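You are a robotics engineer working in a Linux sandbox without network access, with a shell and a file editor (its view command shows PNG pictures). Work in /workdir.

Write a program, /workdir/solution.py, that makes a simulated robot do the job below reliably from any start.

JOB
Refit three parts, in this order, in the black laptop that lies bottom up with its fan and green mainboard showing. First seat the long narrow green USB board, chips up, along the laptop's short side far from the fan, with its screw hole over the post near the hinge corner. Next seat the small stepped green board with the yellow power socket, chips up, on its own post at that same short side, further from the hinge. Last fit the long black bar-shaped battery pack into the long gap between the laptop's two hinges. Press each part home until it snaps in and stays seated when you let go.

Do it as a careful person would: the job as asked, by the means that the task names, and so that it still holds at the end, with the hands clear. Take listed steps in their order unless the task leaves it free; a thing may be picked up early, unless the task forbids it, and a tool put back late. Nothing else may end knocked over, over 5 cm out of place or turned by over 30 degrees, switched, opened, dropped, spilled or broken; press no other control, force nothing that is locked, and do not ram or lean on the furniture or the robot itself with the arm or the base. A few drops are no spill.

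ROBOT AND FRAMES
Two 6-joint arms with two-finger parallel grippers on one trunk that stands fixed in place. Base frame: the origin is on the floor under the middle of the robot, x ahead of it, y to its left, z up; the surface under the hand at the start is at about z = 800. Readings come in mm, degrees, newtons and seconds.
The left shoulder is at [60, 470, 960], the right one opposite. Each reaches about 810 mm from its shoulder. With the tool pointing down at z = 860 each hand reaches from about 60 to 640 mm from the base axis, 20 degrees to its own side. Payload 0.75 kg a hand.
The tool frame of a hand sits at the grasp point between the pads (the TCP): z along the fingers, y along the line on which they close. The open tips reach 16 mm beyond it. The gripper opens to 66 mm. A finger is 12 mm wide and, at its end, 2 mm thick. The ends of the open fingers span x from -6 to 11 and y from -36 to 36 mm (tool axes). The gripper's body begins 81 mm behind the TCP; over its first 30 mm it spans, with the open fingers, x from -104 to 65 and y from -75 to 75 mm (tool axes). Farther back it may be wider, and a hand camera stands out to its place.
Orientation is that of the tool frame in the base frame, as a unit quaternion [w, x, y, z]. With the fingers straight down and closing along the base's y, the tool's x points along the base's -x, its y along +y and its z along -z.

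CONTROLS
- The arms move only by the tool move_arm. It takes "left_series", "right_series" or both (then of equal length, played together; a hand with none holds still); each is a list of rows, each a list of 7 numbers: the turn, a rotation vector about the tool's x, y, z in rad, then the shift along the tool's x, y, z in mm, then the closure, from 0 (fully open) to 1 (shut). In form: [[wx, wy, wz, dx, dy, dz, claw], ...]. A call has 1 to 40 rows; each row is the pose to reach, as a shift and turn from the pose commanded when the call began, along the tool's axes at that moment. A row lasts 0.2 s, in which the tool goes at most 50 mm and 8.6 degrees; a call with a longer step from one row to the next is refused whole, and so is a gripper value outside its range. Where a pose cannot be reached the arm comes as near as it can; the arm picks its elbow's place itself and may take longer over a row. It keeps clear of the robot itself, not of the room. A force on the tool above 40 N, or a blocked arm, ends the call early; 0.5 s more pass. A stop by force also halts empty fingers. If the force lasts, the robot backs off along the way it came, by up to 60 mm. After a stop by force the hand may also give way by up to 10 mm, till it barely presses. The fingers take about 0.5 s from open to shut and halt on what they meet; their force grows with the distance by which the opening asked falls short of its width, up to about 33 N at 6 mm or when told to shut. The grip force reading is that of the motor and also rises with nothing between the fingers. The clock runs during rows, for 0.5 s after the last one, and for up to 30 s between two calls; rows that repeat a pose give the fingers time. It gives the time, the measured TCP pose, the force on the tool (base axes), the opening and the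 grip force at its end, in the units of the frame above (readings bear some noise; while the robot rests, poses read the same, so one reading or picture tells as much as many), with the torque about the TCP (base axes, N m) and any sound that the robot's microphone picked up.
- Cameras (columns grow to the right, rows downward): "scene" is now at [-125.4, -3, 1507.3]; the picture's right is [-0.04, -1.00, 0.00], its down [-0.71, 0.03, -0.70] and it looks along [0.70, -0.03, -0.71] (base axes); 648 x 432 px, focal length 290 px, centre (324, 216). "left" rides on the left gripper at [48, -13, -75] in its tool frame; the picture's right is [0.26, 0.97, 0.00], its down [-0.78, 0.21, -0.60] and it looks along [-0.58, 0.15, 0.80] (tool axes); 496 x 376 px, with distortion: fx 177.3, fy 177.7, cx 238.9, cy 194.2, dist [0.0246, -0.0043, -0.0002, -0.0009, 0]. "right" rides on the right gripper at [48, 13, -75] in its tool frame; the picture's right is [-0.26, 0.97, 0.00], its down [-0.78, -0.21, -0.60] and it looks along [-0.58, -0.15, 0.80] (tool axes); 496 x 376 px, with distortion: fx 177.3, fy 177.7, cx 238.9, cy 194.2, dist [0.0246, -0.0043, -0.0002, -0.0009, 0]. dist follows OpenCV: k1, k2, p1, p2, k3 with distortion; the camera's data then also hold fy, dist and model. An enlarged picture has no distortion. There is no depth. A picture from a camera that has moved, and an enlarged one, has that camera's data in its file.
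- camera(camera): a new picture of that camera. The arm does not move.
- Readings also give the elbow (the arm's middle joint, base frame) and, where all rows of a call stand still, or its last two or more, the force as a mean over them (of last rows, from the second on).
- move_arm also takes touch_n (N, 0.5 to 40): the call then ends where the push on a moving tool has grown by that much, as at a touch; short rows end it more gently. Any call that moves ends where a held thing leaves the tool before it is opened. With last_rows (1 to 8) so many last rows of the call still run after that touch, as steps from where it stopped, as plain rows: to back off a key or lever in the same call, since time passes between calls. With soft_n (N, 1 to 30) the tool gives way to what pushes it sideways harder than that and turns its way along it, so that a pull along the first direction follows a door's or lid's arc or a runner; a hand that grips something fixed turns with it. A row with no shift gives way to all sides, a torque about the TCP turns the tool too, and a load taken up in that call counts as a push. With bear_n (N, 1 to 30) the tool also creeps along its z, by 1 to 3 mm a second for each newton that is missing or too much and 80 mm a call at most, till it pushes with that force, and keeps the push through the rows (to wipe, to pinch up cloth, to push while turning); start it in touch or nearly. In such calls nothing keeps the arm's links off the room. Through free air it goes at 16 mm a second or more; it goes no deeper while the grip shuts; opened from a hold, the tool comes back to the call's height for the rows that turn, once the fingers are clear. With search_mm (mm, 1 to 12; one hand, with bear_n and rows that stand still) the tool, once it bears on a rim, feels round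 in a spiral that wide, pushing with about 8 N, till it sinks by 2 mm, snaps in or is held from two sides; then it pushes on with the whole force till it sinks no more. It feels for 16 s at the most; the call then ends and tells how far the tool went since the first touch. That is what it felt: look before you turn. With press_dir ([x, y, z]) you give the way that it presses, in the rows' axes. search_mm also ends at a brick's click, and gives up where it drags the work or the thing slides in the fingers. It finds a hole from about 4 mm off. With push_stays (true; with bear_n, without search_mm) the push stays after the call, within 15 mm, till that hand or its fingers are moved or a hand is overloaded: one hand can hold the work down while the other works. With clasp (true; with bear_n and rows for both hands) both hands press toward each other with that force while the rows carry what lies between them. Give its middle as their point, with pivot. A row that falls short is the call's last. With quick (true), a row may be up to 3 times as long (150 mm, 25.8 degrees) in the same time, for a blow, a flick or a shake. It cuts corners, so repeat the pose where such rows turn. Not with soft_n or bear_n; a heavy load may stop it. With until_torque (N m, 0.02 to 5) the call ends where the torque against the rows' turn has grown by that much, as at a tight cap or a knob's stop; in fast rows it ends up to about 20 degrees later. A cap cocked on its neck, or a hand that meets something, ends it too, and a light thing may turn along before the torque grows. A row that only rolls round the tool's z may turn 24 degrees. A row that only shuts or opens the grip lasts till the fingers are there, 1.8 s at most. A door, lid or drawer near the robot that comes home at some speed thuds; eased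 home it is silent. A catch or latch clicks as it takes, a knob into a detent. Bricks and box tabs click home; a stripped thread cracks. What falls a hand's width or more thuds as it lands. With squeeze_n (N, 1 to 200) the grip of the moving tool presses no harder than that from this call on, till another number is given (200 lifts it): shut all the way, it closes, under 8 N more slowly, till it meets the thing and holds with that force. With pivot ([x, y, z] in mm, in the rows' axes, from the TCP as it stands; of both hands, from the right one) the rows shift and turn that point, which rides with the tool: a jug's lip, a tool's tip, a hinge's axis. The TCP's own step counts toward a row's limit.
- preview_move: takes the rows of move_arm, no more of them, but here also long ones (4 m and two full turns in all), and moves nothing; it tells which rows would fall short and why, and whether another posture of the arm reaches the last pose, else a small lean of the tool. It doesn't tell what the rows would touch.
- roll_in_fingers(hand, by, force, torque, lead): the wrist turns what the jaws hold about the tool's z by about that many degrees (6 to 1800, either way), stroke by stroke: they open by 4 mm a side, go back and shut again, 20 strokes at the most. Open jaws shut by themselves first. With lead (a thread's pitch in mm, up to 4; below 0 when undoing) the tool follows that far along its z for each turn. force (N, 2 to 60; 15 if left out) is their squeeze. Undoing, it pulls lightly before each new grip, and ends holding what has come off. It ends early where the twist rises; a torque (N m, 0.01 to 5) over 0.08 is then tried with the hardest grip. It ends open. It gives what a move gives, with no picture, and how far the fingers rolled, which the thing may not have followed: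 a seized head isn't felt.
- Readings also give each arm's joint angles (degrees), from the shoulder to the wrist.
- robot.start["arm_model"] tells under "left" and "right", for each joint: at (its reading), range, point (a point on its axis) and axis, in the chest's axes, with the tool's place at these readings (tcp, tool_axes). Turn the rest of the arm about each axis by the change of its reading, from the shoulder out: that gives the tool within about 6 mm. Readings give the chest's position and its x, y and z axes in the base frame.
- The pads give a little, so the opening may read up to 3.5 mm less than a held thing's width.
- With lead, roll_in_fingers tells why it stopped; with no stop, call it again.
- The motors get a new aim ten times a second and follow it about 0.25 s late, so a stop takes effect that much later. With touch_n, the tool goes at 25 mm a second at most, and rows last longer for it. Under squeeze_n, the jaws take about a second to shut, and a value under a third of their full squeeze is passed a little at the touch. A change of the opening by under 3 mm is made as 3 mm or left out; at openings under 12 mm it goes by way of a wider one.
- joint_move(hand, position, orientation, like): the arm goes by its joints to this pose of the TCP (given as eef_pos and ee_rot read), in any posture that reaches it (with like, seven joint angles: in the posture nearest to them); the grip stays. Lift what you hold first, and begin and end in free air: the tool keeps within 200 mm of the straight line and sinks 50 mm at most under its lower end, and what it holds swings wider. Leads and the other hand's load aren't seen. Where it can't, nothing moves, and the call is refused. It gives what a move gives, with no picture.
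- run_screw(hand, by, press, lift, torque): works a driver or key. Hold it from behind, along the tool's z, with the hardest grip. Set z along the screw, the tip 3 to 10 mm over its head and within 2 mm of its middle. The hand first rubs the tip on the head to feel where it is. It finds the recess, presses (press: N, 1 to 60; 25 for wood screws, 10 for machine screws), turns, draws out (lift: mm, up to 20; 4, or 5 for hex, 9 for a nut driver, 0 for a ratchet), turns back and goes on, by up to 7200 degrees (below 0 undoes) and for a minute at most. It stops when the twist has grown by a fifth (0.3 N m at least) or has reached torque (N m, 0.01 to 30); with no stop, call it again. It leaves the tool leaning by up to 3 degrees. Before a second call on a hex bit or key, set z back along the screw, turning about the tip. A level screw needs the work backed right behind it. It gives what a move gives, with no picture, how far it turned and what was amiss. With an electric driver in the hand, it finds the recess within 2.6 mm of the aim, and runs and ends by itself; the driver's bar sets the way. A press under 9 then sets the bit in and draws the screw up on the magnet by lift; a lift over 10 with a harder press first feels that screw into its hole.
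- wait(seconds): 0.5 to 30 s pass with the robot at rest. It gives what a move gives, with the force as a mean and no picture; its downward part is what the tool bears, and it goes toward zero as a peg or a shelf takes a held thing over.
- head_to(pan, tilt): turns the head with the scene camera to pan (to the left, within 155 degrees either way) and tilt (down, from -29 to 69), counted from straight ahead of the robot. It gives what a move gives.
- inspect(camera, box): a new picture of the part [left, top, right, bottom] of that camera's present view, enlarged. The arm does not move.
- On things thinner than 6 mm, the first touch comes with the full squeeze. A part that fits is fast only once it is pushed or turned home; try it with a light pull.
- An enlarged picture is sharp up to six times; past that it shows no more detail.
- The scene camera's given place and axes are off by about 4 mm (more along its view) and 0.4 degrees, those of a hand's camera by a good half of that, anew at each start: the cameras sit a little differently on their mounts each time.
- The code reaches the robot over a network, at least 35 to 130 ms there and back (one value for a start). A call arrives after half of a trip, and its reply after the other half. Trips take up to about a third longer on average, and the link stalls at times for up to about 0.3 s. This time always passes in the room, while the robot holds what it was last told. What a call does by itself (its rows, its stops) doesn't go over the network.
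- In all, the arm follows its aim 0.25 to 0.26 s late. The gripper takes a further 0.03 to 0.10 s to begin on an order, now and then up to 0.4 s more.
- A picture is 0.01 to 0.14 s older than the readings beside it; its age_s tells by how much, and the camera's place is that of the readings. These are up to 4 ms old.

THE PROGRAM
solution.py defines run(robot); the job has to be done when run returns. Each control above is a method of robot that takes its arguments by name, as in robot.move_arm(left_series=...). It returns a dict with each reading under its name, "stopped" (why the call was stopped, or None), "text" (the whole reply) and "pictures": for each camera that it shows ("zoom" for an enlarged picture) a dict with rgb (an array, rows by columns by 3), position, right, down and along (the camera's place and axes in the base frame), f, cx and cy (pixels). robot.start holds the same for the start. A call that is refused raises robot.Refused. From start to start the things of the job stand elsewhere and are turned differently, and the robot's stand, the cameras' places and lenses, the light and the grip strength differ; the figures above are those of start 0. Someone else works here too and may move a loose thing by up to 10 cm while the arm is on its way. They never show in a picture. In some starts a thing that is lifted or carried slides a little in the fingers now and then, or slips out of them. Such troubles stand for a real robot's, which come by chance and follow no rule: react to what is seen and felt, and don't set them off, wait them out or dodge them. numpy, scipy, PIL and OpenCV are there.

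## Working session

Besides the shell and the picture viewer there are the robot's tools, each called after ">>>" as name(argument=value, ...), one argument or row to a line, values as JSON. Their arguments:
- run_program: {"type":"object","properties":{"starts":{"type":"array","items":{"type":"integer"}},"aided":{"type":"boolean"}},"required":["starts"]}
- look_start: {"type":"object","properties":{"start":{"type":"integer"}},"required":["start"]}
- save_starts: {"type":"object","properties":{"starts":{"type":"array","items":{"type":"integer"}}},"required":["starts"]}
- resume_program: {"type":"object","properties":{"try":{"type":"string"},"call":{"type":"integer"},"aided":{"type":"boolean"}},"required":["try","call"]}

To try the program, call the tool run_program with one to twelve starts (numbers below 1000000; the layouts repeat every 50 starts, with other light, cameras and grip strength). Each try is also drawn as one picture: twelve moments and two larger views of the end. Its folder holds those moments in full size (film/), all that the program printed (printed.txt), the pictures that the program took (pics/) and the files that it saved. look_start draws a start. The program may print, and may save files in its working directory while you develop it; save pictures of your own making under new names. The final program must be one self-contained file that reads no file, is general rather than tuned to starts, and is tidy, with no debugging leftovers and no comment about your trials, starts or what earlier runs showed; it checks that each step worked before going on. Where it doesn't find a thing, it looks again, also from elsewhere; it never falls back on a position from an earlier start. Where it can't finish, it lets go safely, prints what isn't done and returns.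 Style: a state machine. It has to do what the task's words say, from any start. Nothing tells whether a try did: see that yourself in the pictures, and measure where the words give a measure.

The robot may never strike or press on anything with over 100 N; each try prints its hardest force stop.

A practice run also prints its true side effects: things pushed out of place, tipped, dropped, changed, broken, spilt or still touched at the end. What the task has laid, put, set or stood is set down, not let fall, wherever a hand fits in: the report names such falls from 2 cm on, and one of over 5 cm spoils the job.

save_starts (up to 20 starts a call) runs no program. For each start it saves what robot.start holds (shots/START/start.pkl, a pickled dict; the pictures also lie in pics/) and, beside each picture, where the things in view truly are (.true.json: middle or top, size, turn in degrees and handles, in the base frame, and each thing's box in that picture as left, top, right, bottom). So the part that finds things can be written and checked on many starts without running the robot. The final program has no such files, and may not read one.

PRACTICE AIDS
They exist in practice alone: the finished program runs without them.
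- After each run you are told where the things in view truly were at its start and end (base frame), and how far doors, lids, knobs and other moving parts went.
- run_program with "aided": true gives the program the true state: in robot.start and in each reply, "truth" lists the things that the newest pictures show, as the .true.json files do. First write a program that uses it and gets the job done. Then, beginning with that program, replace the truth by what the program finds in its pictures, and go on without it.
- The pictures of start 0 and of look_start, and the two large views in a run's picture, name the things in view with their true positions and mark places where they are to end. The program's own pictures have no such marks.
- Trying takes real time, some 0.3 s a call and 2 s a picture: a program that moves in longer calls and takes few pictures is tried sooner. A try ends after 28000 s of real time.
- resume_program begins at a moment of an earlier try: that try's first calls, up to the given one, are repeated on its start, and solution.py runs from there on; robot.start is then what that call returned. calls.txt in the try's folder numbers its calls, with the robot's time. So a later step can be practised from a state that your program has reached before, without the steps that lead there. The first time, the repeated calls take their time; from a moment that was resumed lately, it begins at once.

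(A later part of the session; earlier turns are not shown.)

```bash
cd /workdir; cat src/e_job.py
```

```text
# ---------------------------------------------------------------- the things

class Thing:
    """Something that the cameras can recognise by its drawing."""

    # Shares of its edges: enough to search no further, to know it anywhere, to know it where it is expected.
    SURE, CLEAR, LEAST = 0.78, 0.68, 0.6

    def __init__(self, name, shapes, spacing, lies=()):
        self.name, self.grain = name, 0.7 * spacing
        self.lies = (np.eye(4), *lies)      # the ways in which it may rest on a table
        self.model, self.sketch = Model(shapes, spacing), Model(shapes, 3 * spacing)

    def find(self, picture, guess, spread, **options):
        share, place = self.match(picture, guess, spread, **options)
        if share < self.LEAST:
            raise Trouble(f"the {self.name} is not where it was")
        return place

    def match(self, picture, guess, spread, prior=None, span=10, turn=8):
        """The share of its edges that a picture confirms, and its place; the search widens while that is poor."""
        share, place = refine(picture, self.model, guess, spread, prior)
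        chance = np.random.default_rng(0)
        for trial in range(43):
            if share > self.SURE or trial >= 3 and share > self.CLEAR:
                break
            if trial < 3:
                start = self.shifted(picture, guess, self.model.centre, (0, 7, -7)[trial], 0, 0)
                starts = search(picture, self.sketch, start, span, turn, self.grain)
            elif trial % 4 == 3:
                start = self.shifted(picture, guess, self.model.centre, *chance.normal(0, (7, 8, 8)))
                starts = search(picture, self.sketch, start, span, turn, self.grain, keep=1)
            else:
                starts = [self.shifted(picture, place, chance.choice(self.model.points), *chance.normal(0, (7, 6, 6)))]
            for start in starts:
                fit = refine(picture, self.model, start, LOOSE, reaches=(10, 8, 6, 4, 3, 2, 2))
                if fit[0] > share + 0.03:
                    share, place = fit
        return share, place

    @staticmethod
    def shifted(picture, place, pivot, height, about_x, about_y):
        """A place tilted about a pivot and raised along the line of sight through it."""
        toward = picture.camera[:3, 3] - apply(place, pivot)
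        tilted = place @ pose(pivot) @ tilt(about_x, about_y) @ pose(-pivot)
        return pose(toward * height / max(toward[2], 50)) @ tilted


class Part(Thing):
    """A thing to be fitted, and how to handle it."""

    def __init__(self, name, shapes, spacing, *, seat, hulls, toe, yaw, lean, opening, width, spot, play,
                 firm=False, zoom=1.3, lies=()):
        super().__init__(name, shapes, spacing, lies)
        self.seat = seat                                    # its frame in the laptop
        self.hulls = [corners(*hull) for hull in hulls]     # boxes round it, the body first
        self.toe, self.yaw, self.lean = toe, yaw, lean      # where and how the fingers take it
        self.opening, self.width = opening, width           # the grip before and after shutting
        self.spot = spot                                    # where a fingertip can press it
        self.play = play                                    # how far off its seat it may come down
        self.firm = firm                                    # whether it is pushed home through the grip
        self.zoom = zoom                                    # of a picture that shows it with enough of the laptop
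        foot = pose((*toe[:2], 0))                          # a board may be let go canted, which lengthens the reach
        self.cants = [foot @ tilt(*cant) @ inv(foot) for cant in (CANTS[:1] if firm else CANTS)]

    def misfit(self, error):
        """How far, sideways and upward, it is from its seat at this error."""
        shifts = apply(error, self.hulls[0]) - self.hulls[0]
        centre = shifts.mean(axis=0)
        return max(np.hypot(*centre[:2]), 0.6 * np.hypot(*shifts[:, :2].T).max()), centre[2]


LOOSE, KNOWN = (8, 8, 8, 5, 5, 5), (3, 3, 2, 1.5, 1.5, 3)
CANTS = ((0, 0), (4, 0), (-4, 0), (8, 0), (-8, 0), (8, -3), (-8, -3), (12, -3), (-12, -3))
LAPTOP = Thing("laptop", LAPTOP_SHAPES, 2)
LAPTOP_SIZE, LAPTOP_FLOOR, LAPTOP_RIM, LAPTOP_TOP = np.array([118, 170]), 12, 15.5, 18
ON_SIDE, PLUG = pose((9, 0, 10)) @ tilt(0, -90), (26, 13, 8)       # the battery lying with its plug up; the plug's end
PARTS = [
    # The boards sit so near the laptop's rim that the fingers have to let go of them before the press.
    Part("USB board", USB_SHAPES, 1, seat=flat(-78.15, -142.35, 12.7), hulls=[(-33, 80, -28, 9, 0, 5)],
         toe=(-9, -19.4, 2.6), yaw=0, lean=35, opening=23, width=13, spot=(28, -10, 1), play=1.2),
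    Part("power socket board", JACK_SHAPES, 0.7, seat=flat(40.75, -143.85, 10.3), hulls=[(-40, 5, -25, 5, 0, 6)],
         toe=(-32, -13.7, 2.9), yaw=0, lean=35, opening=30, width=19.4, spot=(-22, -10, 5.3), play=1.1),
    # The battery is lowered a little off the wall of its gap.
    Part("battery pack", BATTERY_SHAPES, 1, seat=flat(-109, -0.3, 7.2),
         hulls=[(-10, 10, -114, 114, 0, 18), (0, 26, 1, 25, 4, 12)],
         toe=(0, -5, 8), yaw=-90, lean=25, opening=36, width=18.5, spot=(0, 0, 18), play=0.8,
         firm=True, zoom=1.05, lies=[ON_SIDE]),
]


# ---------------------------------------------------------------- the job

class Job:
    """The state machine: each state does one step, checks it and returns the next state."""

    PARKS = {"left": (430, 380, 1040), "right": (430, -330, 1040)}
    VIEWS = ((480, -170), (450, 170))
    BERTHS = np.array([flat(x, -LAPTOP_SIZE[1] - 30, 0) for x in (-90, -40, 10)])
    ATTEMPTS = 10           # setbacks borne for one part
    TOUCH = 9               # N; an upward force reading beyond the joints' friction
    EASY = 48               # degrees; the elbow's bend from which the arm is not near its stretch
    DETOUR = 10             # degrees of that bend which a change of hands has to gain
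    CARRY = LAPTOP_TOP + 14

    def __init__(self, robot):
        self.link = Link(robot)
        self.arms = {side: Arm(self.link, side) for side in self.PARKS}
        self.arm = self.arms["right"]
        self.todo = list(PARTS)
        self.surveyed = {}      # rough places of the things
        self.laptop = None      # the laptop, the present part and the table under it by the working hand's camera
        self.place = None
        self.ground = None
        self.grasp_pose = None  # the tool in the part's frame, as planned
        self.held = None        # the part in the tool's frame, while it is gripped
        self.span = None        # the fingers' opening in that grip
        self.cant = None        # how it is tilted over its seat
        self.berth = None       # where on the table the part can be laid down
        self.relayed = False    # whether it is on its way to the other hand
        self.missed = False     # whether the last try to grip it failed
        self.pressed = False    # whether it has been pressed since it was laid on its seat
        self.setbacks = 0

    @property
    def part(self):
        return self.todo[0]

    @property
    def seat(self):
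        return self.laptop @ self.part.seat

    @property
    def snapped(self):
        return self.link.sounds[-1:] == ["snap"]

    def run(self):
        state = self.prepare
        while state:
            try:
                state = state()
            except Trouble as trouble:
                self.set_back(f"{state.__name__}: {trouble}")
                state = self.recover if self.setbacks < self.ATTEMPTS + 5 else None
        print("Not done: " + ", ".join(part.name for part in self.todo) if self.todo else "All three parts are seated.")

    def set_back(self, reason):
        print(reason)
        self.setbacks += 1

    # ---- states

    def prepare(self):
        """Take both hands out of the head camera's way and measure their cameras."""
        for arm in self.arms.values():
            for lean in (55, 65, 45):
                self.park(arm, lean)
                if arm.calibrate():
                    break
        return self.survey

    def survey(self):
        """Find the laptop and the parts with the head camera."""
        self.link("head_to", pan=(0, 12, -12)[self.setbacks % 3], tilt=50)
        camera = camera_frame(self.link("camera", camera="scene")["pictures"]["scene"])

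        def look(point, zoom):
            return self.link.enlarge("scene", camera, point, zoom)

        for thing in (LAPTOP, *self.todo):
            stops = [(500, 30, 2)] if thing is LAPTOP else [(*stop, 5) for stop in self.last_seen(thing)]
            stops += [(*view, 3) for view in self.VIEWS]
            if not any(self.spot(thing, look, *stop) for stop in stops):
                if thing is LAPTOP:
                    raise Trouble("the laptop is not in sight")
                if thing is self.part:
                    return self.seek
            self.laptop = self.surveyed[LAPTOP]
        return self.plan

    def seek(self):
        """Look for the part from close by, with the hands' cameras."""
        for x, y in (*self.last_seen(self.part), self.seat[:2, 3], *self.VIEWS):
            views = [(arm, flat(x, y, TABLE + 90, arm.bearing((x, y)) + turn) @ hand((-50, 0, 0), 0, 35))
                     for arm in self.arms.values() for turn in (-30, 30)]
            arm, view = max(views, key=lambda option: option[0].bend(option[1]))
            if not arm.bend(view):
                continue
            self.change_to(arm)
            arm.swing(view)
            arm.grip(66)
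            if self.spot(self.part, lambda point, zoom: arm.look(point, zoom / 3), x, y, 4.5):
                return self.plan
        raise Trouble(f"the {self.part.name} is not in sight")

    def plan(self):
        """Choose the arm and its lean; where no arm reaches both the part and its seat, choose a place between."""
        if self.part not in self.surveyed:
            return self.recover
        self.laptop, self.place = self.surveyed[LAPTOP], self.surveyed[self.part]
        if self.place[2, 2] < 0.5:
            return self.roll_back
        merit, arm, self.grasp_pose = self.choose_grasp(self.place, self.seat, self.part.cants)
        self.relayed, self.pressed = False, False
        for berth in self.laptop @ self.BERTHS:
            if merit < self.EASY - self.DETOUR:
                first = self.choose_grasp(self.place, berth, self.part.cants[:1])
                second = self.choose_grasp(berth, self.seat, self.part.cants)
                detour = min(first[0], second[0]) - self.DETOUR
                if detour > merit:
                    merit, (_, arm, self.grasp_pose), self.berth, self.relayed = detour, first, berth, True
        if merit < 1:
            raise Trouble(f"the {self.part.name} is out of reach")
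        self.change_to(arm)
        return self.approach

    def approach(self):
        """Bring the hand over the part and find it with the hand's camera."""
        arm, part = self.arm, self.part
        grasp = self.place @ self.grasp_pose
        arm.swing(arm.above(grasp, 110))
        arm.move(arm.above(grasp, 55))
        arm.grip(part.opening + 20)
        picture = arm.look(apply(self.place, part.model.centre), 1.8)
        self.place = part.find(picture, self.place, LOOSE, span=45, turn=15)
        return self.grasp if self.on_table(35 if self.missed else 12) else self.inspect

    def grasp(self):
        """Lower the open fingers round the part and shut them."""
        arm, part, self.missed = self.arm, self.part, True
        arm.grip(part.opening)
        self.steer(self.sight_grasp, clear=8, tolerance=1.6, heights=(-0.9, 0.9))
        arm.grip(0)
        if abs(arm.opening - part.width) > 2.6:
            raise Trouble(f"the fingers missed the {part.name}")
        self.sight_grasp()
        self.held, self.span, self.missed = inv(arm.pose) @ self.place, arm.opening, False
        if self.snapped:
            return self.release
        ground = self.place if self.on_table() else self.laptop
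        self.ground = ground @ flat(*(inv(ground) @ arm.pose)[:2, 3], 0, -heading(ground))
        if self.on_table() and not self.relayed:
            self.berth = self.place
        elif self.berth is None:
            self.berth = self.laptop @ self.BERTHS[0]
        return self.lay_down if self.relayed else self.carry

    def carry(self):
        """Bring the part over its seat."""
        over = up(self.CARRY) @ self.level(self.seat)
        self.transport(over @ self.choose_cant(over) @ inv(self.held))
        return self.land

    def land(self):
        """Lower the part on to its seat and, if it bears that, push it home through the grip."""
        part, self.cant, self.pressed = self.part, None, False
        for tries_left in (2, 1, 0):
            self.steer(self.sight_seat, clear=6, tolerance=part.play, heights=(-5, 2))
            if not part.firm or self.push() or not tries_left:
                break
            self.arm.move(self.arm.above(self.arm.pose, 8), step=4)
        return self.release

    def release(self):
        """Let go and rise. The grip on a seated part is slackened first, since a jolt can spring it out."""
        arm = self.arm
        self.place, self.held = arm.pose @ self.held, None
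        if self.snapped:
            arm.grip(arm.opening - 1)
        arm.grip(self.part.opening)
        arm.move(arm.above(arm.pose, 25), step=6)
        return self.inspect

    def inspect(self):
        """With the hand off the part, decide whether it is done, needs a press or has to be laid anew."""
        self.arm.grip(self.part.opening + 10)
        self.surveyed[self.part] = self.place
        across, height = self.sight_lying()
        if self.snapped:
            if across > 3 or height > 3:
                raise Trouble(f"the {self.part.name} was heard to snap in but is not seen in its seat")
            return self.next_part
        square = abs(heading(inv(self.seat) @ self.place)) < 4 + self.setbacks
        if across < 2.5 and height < 4 and square and not self.pressed:
            return self.press
        self.set_back(f"the {self.part.name} has to be laid anew")
        if self.setbacks >= self.ATTEMPTS:
            return self.finish
        self.grasp_pose = self.choose_grasp(self.place, self.seat, self.part.cants, [self.arm])[2]
        return self.drag if self.missed and not self.part.firm else self.grasp

    def press(self):
        """Press the part home with the shut fingertips."""
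        self.pressed = True
        self.touch()
        self.push()
        self.arm.move(self.arm.above(self.arm.pose, 25), step=6)
        return self.inspect

    def next_part(self):
        self.todo.pop(0)
        self.link.sounds.clear()
        self.setbacks, self.berth, self.missed = 0, None, False
        self.arm.move(self.arm.above(self.arm.pose, 60))
        return self.plan if self.todo else self.finish

    def lay_down(self):
        """Set the held part down on the table."""
        self.set_down(self.level(self.berth) @ self.grasp_pose)
        return self.recover

    def drag(self):
        """Slide a board that the fingers could not get round to its seat, or else away from the laptop's rim."""
        arm, self.missed = self.arm, False
        self.touch()
        spot = apply(self.place, self.part.spot)
        way = (apply(self.seat, self.part.spot) - spot if self.over_laptop(spot, -3) else -self.laptop[:3, 1] * 22)[:2]
        for _ in range(3):
            arm.move(pose((*way / max(3, np.hypot(*way) / 8), -4)) @ arm.pose)
        arm.move(arm.above(arm.pose, 25), step=6)
        return self.recover

    def topple(self):
        """Stand a board that has rolled on to its socket in the fingers on the table, and tip it back chips up."""
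        arm, part, pivot = self.arm, self.part, pose(self.part.toe)
        self.held, self.span = self.held @ pivot @ tilt(90, 0) @ inv(pivot), arm.opening
        tools = [up(10) @ self.level(berth) @ hand(part.toe, part.yaw, 30, roll)
                 for roll in (-30, -22) for berth in (self.berth, *self.laptop @ self.BERTHS)]
        self.set_down(max(tools, key=lambda tool: min(self.ease(arm, tool, joints=arm.joints), self.EASY)))
        arm.grip(24)
        arm.move(pose(15 * self.berth[:3, 1] + (0, 0, 6)) @ arm.pose, step=4)
        return self.recover

    def roll_back(self):
        """Roll a battery that lies on its side upright again, by sweeping the shut fingers against its plug."""
        part = self.part

        def tool(ahead, height):
            plug = flat(*apply(self.place, PLUG), heading(self.place @ inv(ON_SIDE)))
            return plug @ hand((ahead, 0, height), part.yaw, part.lean)

        arm = max(self.arms.values(), key=lambda arm: arm.bend(tool(-70, 50), tool(30, -8)))
        self.change_to(arm)
        self.set_back(f"the {part.name} lies on its side")
        arm.swing(tool(-70, 50))
        arm.grip(0)
        picture = arm.look(apply(self.place, part.model.centre), 2.2)
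        self.place = part.find(picture, self.place, LOOSE, span=45, turn=15)
        arm.settle(tool(-22, -8))
        arm.move(tool(25, -8), step=4)
        return self.recover

    def recover(self):
        """Get the hand free and look at everything anew."""
        arm = self.arm
        if self.held is not None:
            arm.grip(0)
            if arm.opening > 2 and self.setbacks < self.ATTEMPTS + 2:
                if self.snapped:
                    return self.release
                return self.lay_down if arm.opening > self.span - 3 else self.topple
            self.surveyed[self.part], self.held = arm.pose @ self.held, None
        self.withdraw(arm)
        return self.survey if self.todo and self.setbacks < self.ATTEMPTS else self.finish

    def finish(self):
        """Take the hands clear."""
        for arm in self.arms.values():
            self.withdraw(arm)

    # ---- moves that the states share

    def park(self, arm, lean=55):
        arm.swing(flat(*self.PARKS[arm.side], 180) @ tilt(180, -lean))

    def withdraw(self, arm):
        """Take a hand from wherever it is to its parking place."""
        if arm.pose[2, 3] < TABLE + 60:
            arm.grip(arm.opening + 7)
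            arm.move(arm.above(arm.pose, 30), step=8)
        if arm.pose[2, 3] < TABLE + 120:
            arm.move(arm.above(arm.pose, 60))
        self.park(arm)

    def change_to(self, arm):
        if arm is not self.arm:
            self.withdraw(self.arm)
            self.arm = arm

    def transport(self, goal):
        """Lift the held part just clear of the laptop and bring the tool over a goal."""
        arm = self.arm
        arm.move(arm.above(arm.pose, max(self.CARRY - self.clearance(arm.pose), 0)), step=8)
        self.check_grip()
        arm.move(up(self.CARRY - self.clearance(goal)) @ goal, step=20)
        self.check_grip()

    def set_down(self, tool):
        """Lower the held part, under a tool pose, until it touches the table."""
        arm, goal = self.arm, up(-self.clearance(tool)) @ tool
        self.transport(goal)
        arm.settle(up(10) @ goal)
        for height in range(6, -16, -2):
            if arm.force[2] < self.TOUCH:
                arm.nudge(up(height) @ goal)
        self.surveyed[self.part], self.held = arm.pose @ self.held, None

    def steer(self, sight, clear, tolerance, heights):
        """Come down on the goal that sight measures; below the height clear, only while in line with it."""
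        arm = self.arm
        for count in range(30):
            goal, across, height = sight()
            slack = 1 + count / 20
            touching = height < clear and arm.force[2] > self.TOUCH
            down = heights[0] * slack < height < heights[1] * slack + (1 if touching else 0)
            if self.snapped or down and across < tolerance * slack:
                return
            if height > clear + 14:
                arm.settle(up(clear + 8) @ goal)
            elif height > clear + 3 or across > 3 * tolerance or touching:
                arm.settle(up(clear) @ goal)
            elif across > tolerance * slack:
                arm.nudge(up(max(height, 3.5)) @ goal)
            else:
                arm.nudge(up(max(height - 3, 0)) @ goal)
        raise Trouble("the hand does not come down where it should")

    def touch(self):
        """Set the shut fingertips on the part."""
        arm, tip = self.arm, self.choose_tip()
        arm.settle(up(15) @ self.place @ tip)
        self.sight_lying()
        arm.grip(0)
        arm.settle(up(6) @ self.place @ tip)
        for height in (3, 0, -2):
            if arm.force[2] < self.TOUCH and not self.snapped:
                arm.nudge(up(height) @ self.place @ tip)

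    def push(self):
        """Press down ever harder until the part snaps in, then ease off to a light touch; tells whether it did."""
        arm, down = self.arm, -self.laptop[:3, 2]
        start = arm.joints
        for newtons in range(4, 29, 3):
            if self.snapped or np.linalg.norm(arm.force) > 33:
                break
            arm.lean_on(start, newtons * down)
        arm.lean_on(arm.joints, down)
        return self.snapped

    # ---- choices and checks

    def over_laptop(self, point, margin=0):
        return np.all(np.abs(apply(inv(self.laptop), point)[:2]) < LAPTOP_SIZE + margin)

    def on_table(self, margin=12):
        """Whether the part lies flat and clear of the laptop."""
        centre = apply(self.place, self.part.model.centre)
        return self.place[2, 2] > np.cos(np.radians(11)) and not self.over_laptop(centre, margin)

    def level(self, place):
        """The frame on the table under a place, level as the working hand sees it."""
        return flat(*(place - self.ground)[:2, 3], 0) @ self.ground @ flat(0, 0, 0, heading(place))

    def clearance(self, tool):
        """How high the held part's lowest corner is over the table at a tool pose."""
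        return apply(inv(self.level(tool)) @ tool @ self.held, self.part.hulls[0])[:, 2].min()

    def ease(self, arm, *tools, joints=None):
        """The elbow's least bend through some tool poses; 0 where out of reach or the gripper's body would touch."""
        for tool in tools:
            heel = apply(tool, HEEL)
            if apply(inv(self.laptop), heel)[2] < 4 + LAPTOP_TOP * self.over_laptop(heel, 8):
                return 0.0
        return arm.bend(*tools, joints=joints)

    def choose_grasp(self, start, end, cants, arms=None):
        """The merit, arm and grasp that best take the part from one place to another."""
        part, options = self.part, []
        rolls = (0, 6, -6, 12, -12) if self.setbacks else (0,)
        for arm, lean, roll in product(arms or self.arms.values(), (15, 25, 30, 35, 38, 41), rolls):
            grasp = hand(part.toe, part.yaw, lean, roll)
            for cant in cants:
                ease = self.ease(arm, start @ grasp, up(2) @ end @ cant @ grasp)
                cost = angle(cant) + 2 * abs(roll) + abs(lean - part.lean) / 20
                options.append((min(ease, self.EASY) - cost + ease / 1000, arm, grasp))
                if ease > self.EASY or not self.ease(arm, start @ grasp):
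                    break
        return max(options, key=lambda option: option[0])

    def choose_cant(self, seat):
        """The least tilt of the held part over its seat that the arm's reach asks for."""
        part, arm = self.part, self.arm
        eases = [self.ease(arm, up(2) @ seat @ cant @ inv(self.held), joints=arm.joints) for cant in part.cants]
        if not any(eases):
            raise Trouble(f"the {part.name} cannot be brought to its seat as it is held")
        return part.cants[np.argmax(np.minimum(eases, self.EASY) - [angle(cant) for cant in part.cants])]

    def choose_tip(self):
        """The tool's pose, in the part's frame, in which the arm best presses it."""
        part, arm, options = self.part, self.arm, []
        spot = apply(inv(self.laptop) @ self.place, part.spot)
        for turn, lean in product(range(-50, 51, 10), (part.lean, 40, 44, 47)):
            tool = self.laptop @ hand(spot, part.yaw + turn, lean)
            ease = self.ease(arm, tool, joints=arm.joints)
            options.append((min(ease, self.EASY + 10) - abs(turn) / 10 - lean / 3, tool))
        return inv(self.place) @ max(options, key=lambda option: option[0])[1]

    def check_grip(self):
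        if self.arm.opening < self.span - 3:
            raise Trouble(f"the {self.part.name} has slipped in the fingers")

    # ---- looks

    def last_seen(self, thing):
        return [apply(self.surveyed[thing], thing.model.centre)[:2]] if thing in self.surveyed else []

    def spot(self, thing, look, x, y, zoom):
        """Search the view round x, y for a thing and note its place; tells whether it is there."""
        whole, middle = thing is LAPTOP, thing.model.centre
        view = look((x, y, TABLE), zoom)
        for option in search(view, thing.sketch, flat(x, y, TABLE), 850 / zoom, 180, 3 if whole else 1.5):
            picture = look(apply(option, middle), 4 if whole else 6)
            for lie in thing.lies:
                rested = pose(-apply(lie, middle)) @ lie
                share, place = thing.match(picture, option @ pose(middle) @ rested, LOOSE, span=6)
                if share > thing.CLEAR:
                    eye, centre = picture.camera[:3, 3], apply(place, middle)
                    height = TABLE + apply(lie, middle)[2] + (0 if whole else LAPTOP_FLOOR * self.over_laptop(centre))
                    centre = eye + (centre - eye) * (height - eye[2]) / (centre - eye)[2]
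                    self.surveyed[thing] = flat(*centre, heading(place @ inv(lie))) @ rested
                    return True
        return False

    def sight_grasp(self):
        """Look at the part; gives the tool's goal and how far, sideways and upward, the fingers are from it."""
        arm, part = self.arm, self.part
        self.place = part.find(arm.look(apply(self.place, part.model.centre), 1.6), self.place, KNOWN)
        miss = apply(inv(self.place) @ arm.pose, TOE) - apply(self.grasp_pose, TOE)
        return self.place @ self.grasp_pose, np.hypot(*miss[:2]), miss[2]

    def wide_view(self):
        """A picture of the part with enough of the laptop."""
        middle = apply(self.place, self.part.model.centre)
        inward = self.laptop[:3, 3] - middle
        return self.arm.look(middle + 18 * inward / np.linalg.norm(inward), self.part.zoom)

    def sight_laptop(self, picture):
        for hull in self.part.hulls:
            picture.hide(apply(self.place, hull))
        self.laptop = LAPTOP.find(picture, self.laptop, LOOSE, span=45)

    def sight_seat(self):
        """Look at the held part; gives the tool's goal and how far, sideways and upward, the part is from its seat."""
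        self.check_grip()
        part, self.place = self.part, self.arm.pose @ self.held
        picture = self.wide_view()
        self.place = part.find(picture, self.place, KNOWN)
        self.held = inv(self.arm.pose) @ self.place
        self.sight_laptop(picture)
        if self.cant is None:
            self.cant = self.choose_cant(self.seat)
        tips = apply(part.seat @ self.cant @ inv(self.held), [TOE + (0, side * part.width / 2, 0) for side in (1, -1)])
        rise = max(LAPTOP_RIM - tips[:, 2].min(), -apply(self.cant, part.hulls[0])[:, 2].min())
        goal = self.seat @ up(rise) @ self.cant
        return goal @ inv(self.held), *part.misfit(inv(goal) @ self.place)

    def sight_lying(self):
        """Look at the part where it lies; gives how far, sideways and upward, it is from its seat."""
        self.sight_laptop(self.wide_view())
        picture = self.arm.look(apply(self.place, self.part.model.centre), 1.8)
        self.place = self.part.find(picture, self.place, KNOWN, prior=self.seat)
        return self.part.misfit(inv(self.seat) @ self.place)


def run(robot):
    Job(robot).run()
```

```bash
cd /workdir; cat src/a_head.py src/b_shapes.py src/c_vision.py
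```

```text
"""Refits the USB board, the power socket board and the battery pack in the opened laptop.

The head camera finds the things. The hand cameras then measure part and laptop in one picture, by fitting drawings of
their edges, so that the arms' own errors drop out. A part counts as done when it was heard to snap in and is seen in
its seat with the hand off it. Lengths are in mm; a frame is a 4 x 4 matrix.
"""
import re
from itertools import product

import cv2
import numpy as np
from scipy.spatial.transform import Rotation

TABLE = 800.0
inv = np.linalg.inv


class Trouble(Exception):
    """A step did not do what it should."""


# ---------------------------------------------------------------- frames

def rot(vector):
    return Rotation.from_rotvec(vector).as_matrix()


def rotvec(frame):
    return Rotation.from_matrix(frame[:3, :3]).as_rotvec()


def pose(position=(0, 0, 0), turn=np.eye(3)):
    frame = np.eye(4)
    frame[:3, :3], frame[:3, 3] = turn, position
    return frame


def flat(x, y, z, yaw=0.0):
    return pose((x, y, z), rot((0, 0, np.radians(yaw))))


def up(height):
    return pose((0, 0, height))


def tilt(about_x, about_y):
    return pose(turn=rot(np.radians((about_x, 0, 0))) @ rot(np.radians((0, about_y, 0))))


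def apply(frame, points):
    return np.asarray(points, float) @ frame[:3, :3].T + frame[:3, 3]


def heading(frame):
    return np.degrees(np.arctan2(frame[1, 0], frame[0, 0]))


def angle(frame):
    return np.degrees(np.linalg.norm(rotvec(frame)))


def blend(start, end, share):
    turn = start[:3, :3] @ rot(share * rotvec(inv(start) @ end))
    return pose(start[:3, 3] + share * (end[:3, 3] - start[:3, 3]), turn)


def corners(x0, x1, y0, y1, z0, z1):
    return np.array([(x, y, z) for x in (x0, x1) for y in (y0, y1) for z in (z0, z1)], float)


# ---------------------------------------------------------------- drawings
# A shape is (kind, tone against its surroundings, height, numbers). Paths run anticlockwise round what has that tone.
# Laptop: origin under its middle, x away from the hinges, y toward the fan. The parts' axes are those of the laptop
# once they are seated; the origin lies under a board's screw hole and under the middle of the battery's bar.

TABS = (109.4, 92.4, 76.4, 58.5, 40.5, 25.5, 11.5, -5.5, -22.4, -42.4, -60.4, -78.4, -96.4, -111.4)
LAPTOP_SHAPES = [
    # metal plates with their holes, slots and tape
    ("path", "light", 10.1, -87.2, -146, -87.2, -164.4, -15.1, -164.4, -15.1, -131),
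    ("path", "light", 10.1, -15.15, -125, -15.2, -30),
    ("path", "light", 10.1, 44.8, -109, 44.8, -38.2, 0.6, -38.2, 0.65, -118),
    ("path", "light", 10.1, 18, -122.35, 44.8, -122.35),
    ("path", "light", 10.2, 46, -142.8, 55.85, -142.3, 55.85, -136.1, -0.3, -136.15, -0.3, -164.35, 10.9, -164.35,
     10.9, -156.35, 19.7, -156.35, 19.7, -164.35, 33.85, -164.35, 33.85, -146),
    ("path", "light", 10.2, 46, -121.35, 55.85, -121.3, 55.85, -110.15, 46, -110.1),
    *[("disc", "dark", 10.3, x, y, 1.5)
      for x, y in ((25.8, -159.25), (5.8, -159.25), (50.75, -139.2), (50.75, -114.25))],
    *[("box", "dark", 10.05, x - 3.3, x + 3.3, y - 1.2, y + 1.2)
      for x in (-35.25, -53.7, -72.2) for y in (-56.4, -75.35, -94.35, -113.3)],
    *[("disc", "dark", 10.2, x, y, 1.25) for x in (-35.2, -72.2) for y in (-65.9, -103.8)],
    ("box", "dark", 10.1, -83.2, -80.4, 40.65, 52.35),
    ("box", "dark", 10.6, 31.65, 38.2, -121.3, -115.1),
    ("box", "dark", 11.2, -48.15, -40.2, -133.25, -121.35),
    ("path", "dark", 10.2, 16.8, -97.8, 24.25, -114.45, 30, -111.9, 22.1, -94.25),
    # the row of tabs along the battery gap
    *[("disc", "dark", 10.4, -88.25, y, 1.45) for y in TABS],
    *[("path", "light", 10.5, -90.8, y + 2.5, -90.8, y - 2.5) for y in TABS],
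    *[("path", "light", 10.05, -85.3, a - 5, -85.3, b + 5) for a, b in zip(TABS, TABS[1:])],
    # stickers, hinge plate, posts
    ("loop", "light", 9.7, 96.4, -150.3, 79.8, -151.15, 79.6, -146.9, 59.35, -147.95, 59.85, -157.5, 73.9, -156.8,
     74.1, -161.05, 96.9, -159.85),
    ("loop", "light", 9.8, 79.8, -64.65, 69.85, -65.5, 71.65, -85.75, 81.55, -84.9),
    ("box", "light", 17.15, -99.6, -84.5, -141.85, -123.4),
    ("disc", "light", 11.3, -6.25, -151.25, 1.3),
    *[("disc", "light", z, x, y, 1.95) for x, y, z in (
        (-78.15, -142.35, 12.5), (-101.15, -156.35, 12.5), (-4.75, -159.25, 12.5), (9.8, -149.75, 14.4),
        (16.8, -164.75, 10.25), (40.75, -143.85, 14.4), (70.75, -115.2, 16.9))],
    # mainboard and fan
    *[("disc", "light", 13.7, *disc) for disc in (
        (-44.85, 55.05, 2.85), (-47.8, 3.55, 2.85), (81.4, -2.35, 4.45), (34.45, 80.55, 2.85), (-70.8, 62, 3.1),
        (-22.4, 68.05, 3.05), (16.15, -3.4, 4.3), (-72.75, -18.4, 2.85))],
    *[("box", "light", 15.35, *box) for box in (
        (-66.45, -58.3, 61.7, 66.2), (-71.6, -62.95, -10.05, -5.95), (-25.4, -5.2, -6.9, -2))],
    ("loop", "light", 13.8, 39.2, 68.5, 27.2, 68.85, 25.9, 25.65, 37.7, 25.15),
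    ("loop", "light", 13.8, 51.1, 58.45, 41.5, 57.8, 44.85, 10.65, 54.35, 11.3),
    ("box", "light", 13.7, 28.35, 37.85, -7, 21.25),
    ("disc", "dark", 18.8, -33.5, 110.95, 23.55),
]
USB_SHAPES = [
    ("disc", "light", 1.0, 0, 0, 3.45), ("disc", "dark", 1.0, 0, 0, 1.1),
    ("disc", "light", 1.0, 73.5, -16.85, 4.25), ("disc", "dark", 1.0, 73.5, -16.85, 1.05),
    ("box", "light", 1.75, 68.5, 75.65, -11.85, -5.65),
    ("path", "light", 1.1, 57, -20.95, 66.15, -20.9, 69, -13.8, 66.15, -11.75, 66.1, -5.7, 55.7, -5.75),
    ("loop", "light", 1.0, -0.8, 4.95, -4.15, 6.6, -4.2, 3.3),
    ("box", "light", 2.75, 7.35, 21.15, 0, 6.05), ("box", "light", 2.75, 23, 30.45, 0, 6.05),
    ("path", "light", 1.0, 10, -23.7, 32.4, -23.65, 32.4, -17),
    ("path", "light", 1.0, 31.6, -17, 31.6, -22.8, 10, -22.85),
    ("box", "light", 5.5, -16, -1.85, -26.65, -12.15),
    ("box", "light", 1.8, -25.8, -22.6, -15.1, -12.9), ("box", "light", 1.8, -22.7, -21.35, -18.5, -16.25),
    ("box", "light", 1.55, -18.7, -16.45, -8.5, -6.65),
    ("path", "green", 0.8, 57, -22.1, 78.3, -22, 78.3, -4.55, 37.25, -4.65, 37.15, 8.25, -5.6, 8.1, -5.6, -3.85,
     -32, -3.95, -32.05, -10.15, -28.1, -10.25, -28.05, -22.2, -18, -22.2),
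    ("path", "green", 0.8, 0, -24.1, 44, -24.1),
]
JACK_SHAPES = [
    ("disc", "light", 5.35, 0, 0, 2.85), ("disc", "dark", 5.35, 0, 0, 1.1),
    ("disc", "light", 5.3, -31.5, -8.5, 1.95), ("disc", "light", 5.3, -36, -8.5, 1.95),
    ("disc", "light", 5.4, -13.1, -2.5, 1.45),
    ("box", "light", 6.05, -34, -28.5, -16.15, -11.45), ("box", "dark", 6.4, -33.15, -29.35, -15.3, -12.25),
    ("box", "light", 6.25, -3.05, 1.1, -6.45, -2.85),
    ("box", "brown", 6.8, -19.2, -10.6, -0.2, 2.75),
    ("box", "warm", 5.8, -38.05, -20.9, -24.1, -19.4),
    ("path", "green", 5.15, -19.8, -18.85, -18, -11.45, -13, -7, 4.05, -7, 4.05, 3.75, -21.1, 3.7, -22.05, -3.35,
     -39.05, -3.4, -38.95, -18.7),
]
BATTERY_SHAPES = [
    # the outlines of the words on the label
    ("disc", "light", 18.1, -0.95, 17.25, 1.75),
    *[("path", "light", 18.1, *path) for path in (
        (1.65, 54.35, -2.7, 56.1), (-2.65, 50.2, -2.65, 30.8), (0.75, 31, 0.7, 46.5), (-2.2, 30.75, 0.2, 30.6),
        (1.7, 26.75, -2.7, 26.7, -2.75, 23.7), (-2.6, 12.2, 0.2, 12.2), (-2.7, 10.2, -2.7, 7.2),
        (1.6, -2.8, -2.65, -4.7), (-2.6, -5.7, 1.65, -7.5),
        (-2.7, -9, -2.65, -21.75, -1.55, -22.55, 1, -22.55, 1.8, -21.5, 1.75, -10), (0.7, -24.35, -2.6, -24.3),
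        (-2.6, -36.55, 0.2, -36.55), (-2.65, -39, -2.7, -45.2), (1.85, -45, 1.85, -39), (1.65, -46.65, -2.6, -48.05),
        (-2.6, -55.8, 0.2, -55.8))],
    # the slots of the plug
    *[("path", "dark", 10.8, 20.3, y - 0.5, 24.7, y - 0.5) for y in np.linspace(3.9, 22.05, 8)],
    *[("path", "dark", 10.8, 24.7, y + 0.5, 20.3, y + 0.5) for y in np.linspace(3.9, 22.05, 8)],
]


# ---------------------------------------------------------------- seeing

TONES = {"light": (0, 1), "dark": (0, -1), "green": (1, 1), "brown": (1, -1), "warm": (2, 1)}   # plane, sign


def trace(kind, numbers, spacing):
    """Points and outward normals along the border of a flat shape."""
    if kind == "disc":
        x, y, radius = numbers
        turns = np.linspace(0, 2 * np.pi, max(8, int(2 * np.pi * radius / spacing)), endpoint=False)
        normals = np.c_[np.cos(turns), np.sin(turns)]
        return normals * radius + (x, y), normals
    if kind == "box":
        x0, x1, y0, y1 = numbers
        numbers = (x0, y0, x1, y0, x1, y1, x0, y1)
    knots = np.reshape(numbers, (-1, 2)).astype(float)
    if kind != "path":
        knots = np.vstack([knots, knots[0]])
    points, normals = [], []
    for a, b in zip(knots, knots[1:]):
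        length = np.linalg.norm(b - a)
        count = max(1, round(length / spacing))
        points.append(a + np.outer((np.arange(count) + 1) / (count + 1), b - a))
        normals.append(np.tile(np.array([b[1] - a[1], a[0] - b[0]]) / length, (count, 1)))
    return np.vstack(points), np.vstack(normals)


class Model:
    """A drawing as points on its edges."""

    def __init__(self, shapes, spacing):
        rows = np.array([(*point, z, *normal, 0, *TONES[tone]) for kind, tone, z, *numbers in shapes
                         for point, normal in zip(*trace(kind, numbers, spacing))])
        self.points, self.normals = rows[:, :3], rows[:, 3:6]
        self.tangents = np.cross((0, 0, 1), self.normals)
        self.channel, self.sign = rows[:, 6].astype(int), rows[:, 7]
        self.centre = self.points.mean(axis=0)
        self.radius = np.linalg.norm(self.points - self.centre, axis=1).max()


class Fingers:
    """The outline of the open fingertips as the hand's camera sees it, in tool axes."""

    def __init__(self, opening):
        y = opening / 2
        lines = np.array([[(9.97, y + 6.92, 4), (7.5, y + 1.89, 16)], [(7.5, y, 16), (-2.5, y, 16)],
                          [(-2.5, y, 16), (-9.26, y + 1.8, -4)]])
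        lines = np.vstack([lines, lines[:, ::-1] * (1, -1, 1)])
        share = np.linspace(0.05, 0.95, 24)[:, None]
        self.points = np.vstack([a + share * (b - a) for a, b in lines])
        self.tangents = np.repeat([(b - a) / np.linalg.norm(b - a) for a, b in lines], len(share), axis=0)
        self.channel, self.sign = np.zeros(len(self.points), int), -np.ones(len(self.points))
        self.centre = self.points.mean(axis=0)


def camera_frame(data):
    axes = np.transpose([data["right"], data["down"], data["along"]])
    return pose(data["position"], Rotation.from_matrix(axes).as_matrix())


class Picture:
    """An enlarged picture as planes of brightness, greenness and warmth, with a mask of what may be used."""

    def __init__(self, data):
        self.camera = camera_frame(data)
        self.f, self.centre = data["f"], np.array([data["cx"], data["cy"]]) - 0.5
        red, green, blue = cv2.split(cv2.GaussianBlur(data["rgb"].astype(np.float32), (0, 0), 0.6))
        grey = 0.3 * red + 0.55 * green + 0.15 * blue + 15
        self.planes = cv2.merge([grey, 2.5 * (green - red), red - blue])
        self.mask = np.zeros(grey.shape, np.uint8)
        self.mask[3:-3, 3:-3] = 1

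    def pixels(self, points):
        """Of points in the camera's frame."""
        return points[..., :2] / np.maximum(points[..., 2:], 1.0) * self.f + self.centre

    def hide(self, points):
        """Mask the hull of points in the base frame."""
        pixels = np.clip(self.pixels(apply(inv(self.camera), points)), -2e4, 2e4)
        cv2.fillConvexPoly(self.mask, cv2.convexHull(pixels.astype(np.int32)), 0)

    def shows(self, pixels):
        u, v = np.round(pixels).astype(int).T
        rows, columns = self.mask.shape
        return self.mask[np.clip(v, 0, rows - 1), np.clip(u, 0, columns - 1)] > 0


def edges(picture, model, place, reach):
    """Look across each visible edge of the model, at place in the camera's frame, for the picture's edge."""
    points = apply(place, model.points)
    pixels = picture.pixels(points)
    seen = np.flatnonzero(picture.shows(pixels) & (points[:, 2] > 20))
    if len(seen) < 40:
        return None
    points, pixels = points[seen], pixels[seen]
    along = picture.pixels(points + 0.1 * model.tangents[seen] @ place[:3, :3].T) - pixels
    along /= np.linalg.norm(along, axis=1)[:, None]
    across = np.c_[-along[:, 1], along[:, 0]]
    steps = np.arange(-reach - 2, reach + 2.01, 0.5)
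    profile = 0
    for shift in (-0.8, 0, 0.8):
        grid = ((pixels + shift * along)[:, None] + steps[:, None] * across[:, None]).astype(np.float32)
        profile += cv2.remap(picture.planes, grid, None, cv2.INTER_LINEAR, borderMode=cv2.BORDER_REPLICATE)
    index, channel = np.arange(len(seen)), model.channel[seen]
    profile /= profile[..., :1].mean(axis=1, keepdims=True)
    slopes = (profile[:, :-4] + profile[:, 1:-3] - profile[:, 3:-1] - profile[:, 4:]) / 2
    slope = slopes[index, :, channel] * model.sign[seen, None]
    slope += 0.4 * np.abs(slopes[..., 0]) * (channel[:, None] > 0)     # a colour edge may be lighter on either side
    steps = steps[3:-3]
    left, middle, right = slope[:, :-2], slope[:, 1:-1], slope[:, 2:]
    peaks = (middle >= left) & (middle > right) & (middle > 0)
    merit = peaks * np.sqrt(np.abs(middle)) * np.exp(-(steps / reach) ** 2)
    best = merit.argmax(axis=1)
    a, b, c = left[index, best], middle[index, best], right[index, best]
    offset = steps[best] + 0.25 * np.clip((c - a) / np.maximum(2 * b - a - c, 1e-6), -1, 1)
    return seen, pixels + offset[:, None] * across, across, b * peaks[index, best]


def refine(picture, model, place, spread, prior=None, reaches=(6, 4, 3, 2, 2)):
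    """Fit a model's place to the picture's edges; gives the share of its visible edges that match, and the place.

    spread (three mm, three degrees, in the model's axes) tells how far it is likely to be from prior.
    """
    stiffness = 1 / np.r_[spread[:3], np.radians(spread[3:])] ** 2
    pivot, view = pose(model.centre), inv(picture.camera)
    prior, place = view @ (place if prior is None else prior), view @ place
    for reach in reaches:
        found = edges(picture, model, place, reach)
        if found is None:
            return 0.0, picture.camera @ place
        seen, targets, across, strength = found
        trust = strength ** 2 / (strength ** 2 + 0.01)
        for scale in (reach / 2, reach / 3, reach / 4):
            points = apply(place, model.points[seen])
            miss = ((targets - picture.pixels(points)) * across).sum(axis=1)
            pull = np.c_[across, -(across * points[:, :2]).sum(axis=1) / points[:, 2]] * picture.f / points[:, 2:]
            pull = pull @ place[:3, :3]
            jacobian = np.c_[pull, np.cross(model.points[seen] - model.centre, pull)]
            weight = trust / (1 + (miss / scale) ** 2) ** 2 / (2 * scale) ** 2
            back = inv(place @ pivot) @ prior @ pivot
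            step = np.linalg.solve(jacobian.T * weight @ jacobian + np.diag(stiffness),
                                   jacobian.T @ (weight * miss) + stiffness * np.r_[back[:3, 3], rotvec(back)])
            place = place @ pivot @ pose(step[:3], rot(step[3:])) @ inv(pivot)
    return np.sum(trust * (np.abs(miss) < 1.0)) / (len(seen) + 5), picture.camera @ place


def edge_directions(picture, plane, half, grain):
    """Unit gradients of the picture as it would look laid flat on a plane (in the camera's frame)."""
    grid = np.array([[grain, 0, -half * grain], [0, grain, -half * grain], [0, 0, 0], [0, 0, 1]])
    lens = np.array([[picture.f, 0, picture.centre[0]], [0, picture.f, picture.centre[1]], [0, 0, 1]])
    warp, size = lens @ (plane @ grid)[:3], (2 * half + 1,) * 2
    smooth = cv2.GaussianBlur(picture.planes, (0, 0), max(0.3, 0.45 * grain * picture.f / max(plane[2, 3], 60)))
    top = cv2.warpPerspective(smooth, warp, size, flags=cv2.INTER_LINEAR | cv2.WARP_INVERSE_MAP,
                              borderMode=cv2.BORDER_REPLICATE)
    column, row = np.meshgrid(*[np.arange(size[0])] * 2)
    valid = cv2.warpPerspective(picture.mask, warp, size, flags=cv2.WARP_INVERSE_MAP)
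    valid = cv2.erode(valid * (warp[2, 0] * column + warp[2, 1] * row + warp[2, 2] > 20), None)
    level = 8 * cv2.blur(top[..., 0], (5, 5))[..., None]
    dx, dy = cv2.Sobel(top, cv2.CV_32F, 1, 0) / level, cv2.Sobel(top, cv2.CV_32F, 0, 1) / level
    scale = valid[..., None] / np.sqrt(dx * dx + dy * dy + 0.06 ** 2)
    return dx * scale, dy * scale


def search(picture, model, place, span, turn, grain, keep=3):
    """The likeliest places within span (mm) and turn (degrees) of a place, in its plane."""
    plane = place @ pose(model.centre)
    reach = int(span / grain)
    half = reach + int(1.2 * model.radius / grain) + 4
    dx, dy = edge_directions(picture, inv(picture.camera) @ plane, half, grain)
    eye = (inv(plane) @ picture.camera)[:3, 3]
    matches, results = {}, []
    for yaw in np.linspace(-turn, turn, 2 * int(np.radians(turn) * model.radius / grain / 2.5 + 1) + 1):
        turned = flat(0, 0, 0, yaw)
        points, normals = apply(turned, model.points - model.centre), apply(turned, model.normals)
        points = eye + (points - eye) * eye[2] / (eye[2] - points[:, 2:])
        cells = np.clip(np.round(points[:, :2] / grain).astype(int) + half - reach, 0, 2 * (half - reach))
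        sectors = np.round(np.arctan2(normals[:, 1], normals[:, 0]) * 8 / np.pi + 8 * (model.sign > 0)) % 16
        total = np.zeros((2 * reach + 1,) * 2, np.float32)
        for (u, v), key in zip(cells, zip(sectors * np.pi / 8, model.channel)):
            if key not in matches:
                match = np.maximum(dx[..., key[1]] * np.cos(key[0]) + dy[..., key[1]] * np.sin(key[0]), 0) ** 3
                match = match.astype(np.float32) + cv2.dilate(match.astype(np.float32), None)
                matches[key] = match - 0.7 * cv2.blur(match, (15, 15))
            total += matches[key][v:v + 2 * reach + 1, u:u + 2 * reach + 1]
        for _ in range(keep):
            _, score, _, (u, v) = cv2.minMaxLoc(total)
            results.append((score, (u - reach) * grain, (v - reach) * grain, yaw))
            cv2.circle(total, (u, v), 4, -1e6, -1)
    best = []
    for _, x, y, yaw in sorted(results, reverse=True):
        if len(best) < keep and all(np.hypot(x - a, y - b) > 4 * grain or 20 < abs(yaw - c) < 340 for a, b, c in best):
            best.append((x, y, yaw))
    return [plane @ flat(x, y, 0, yaw) @ pose(-model.centre) for x, y, yaw in best]
```

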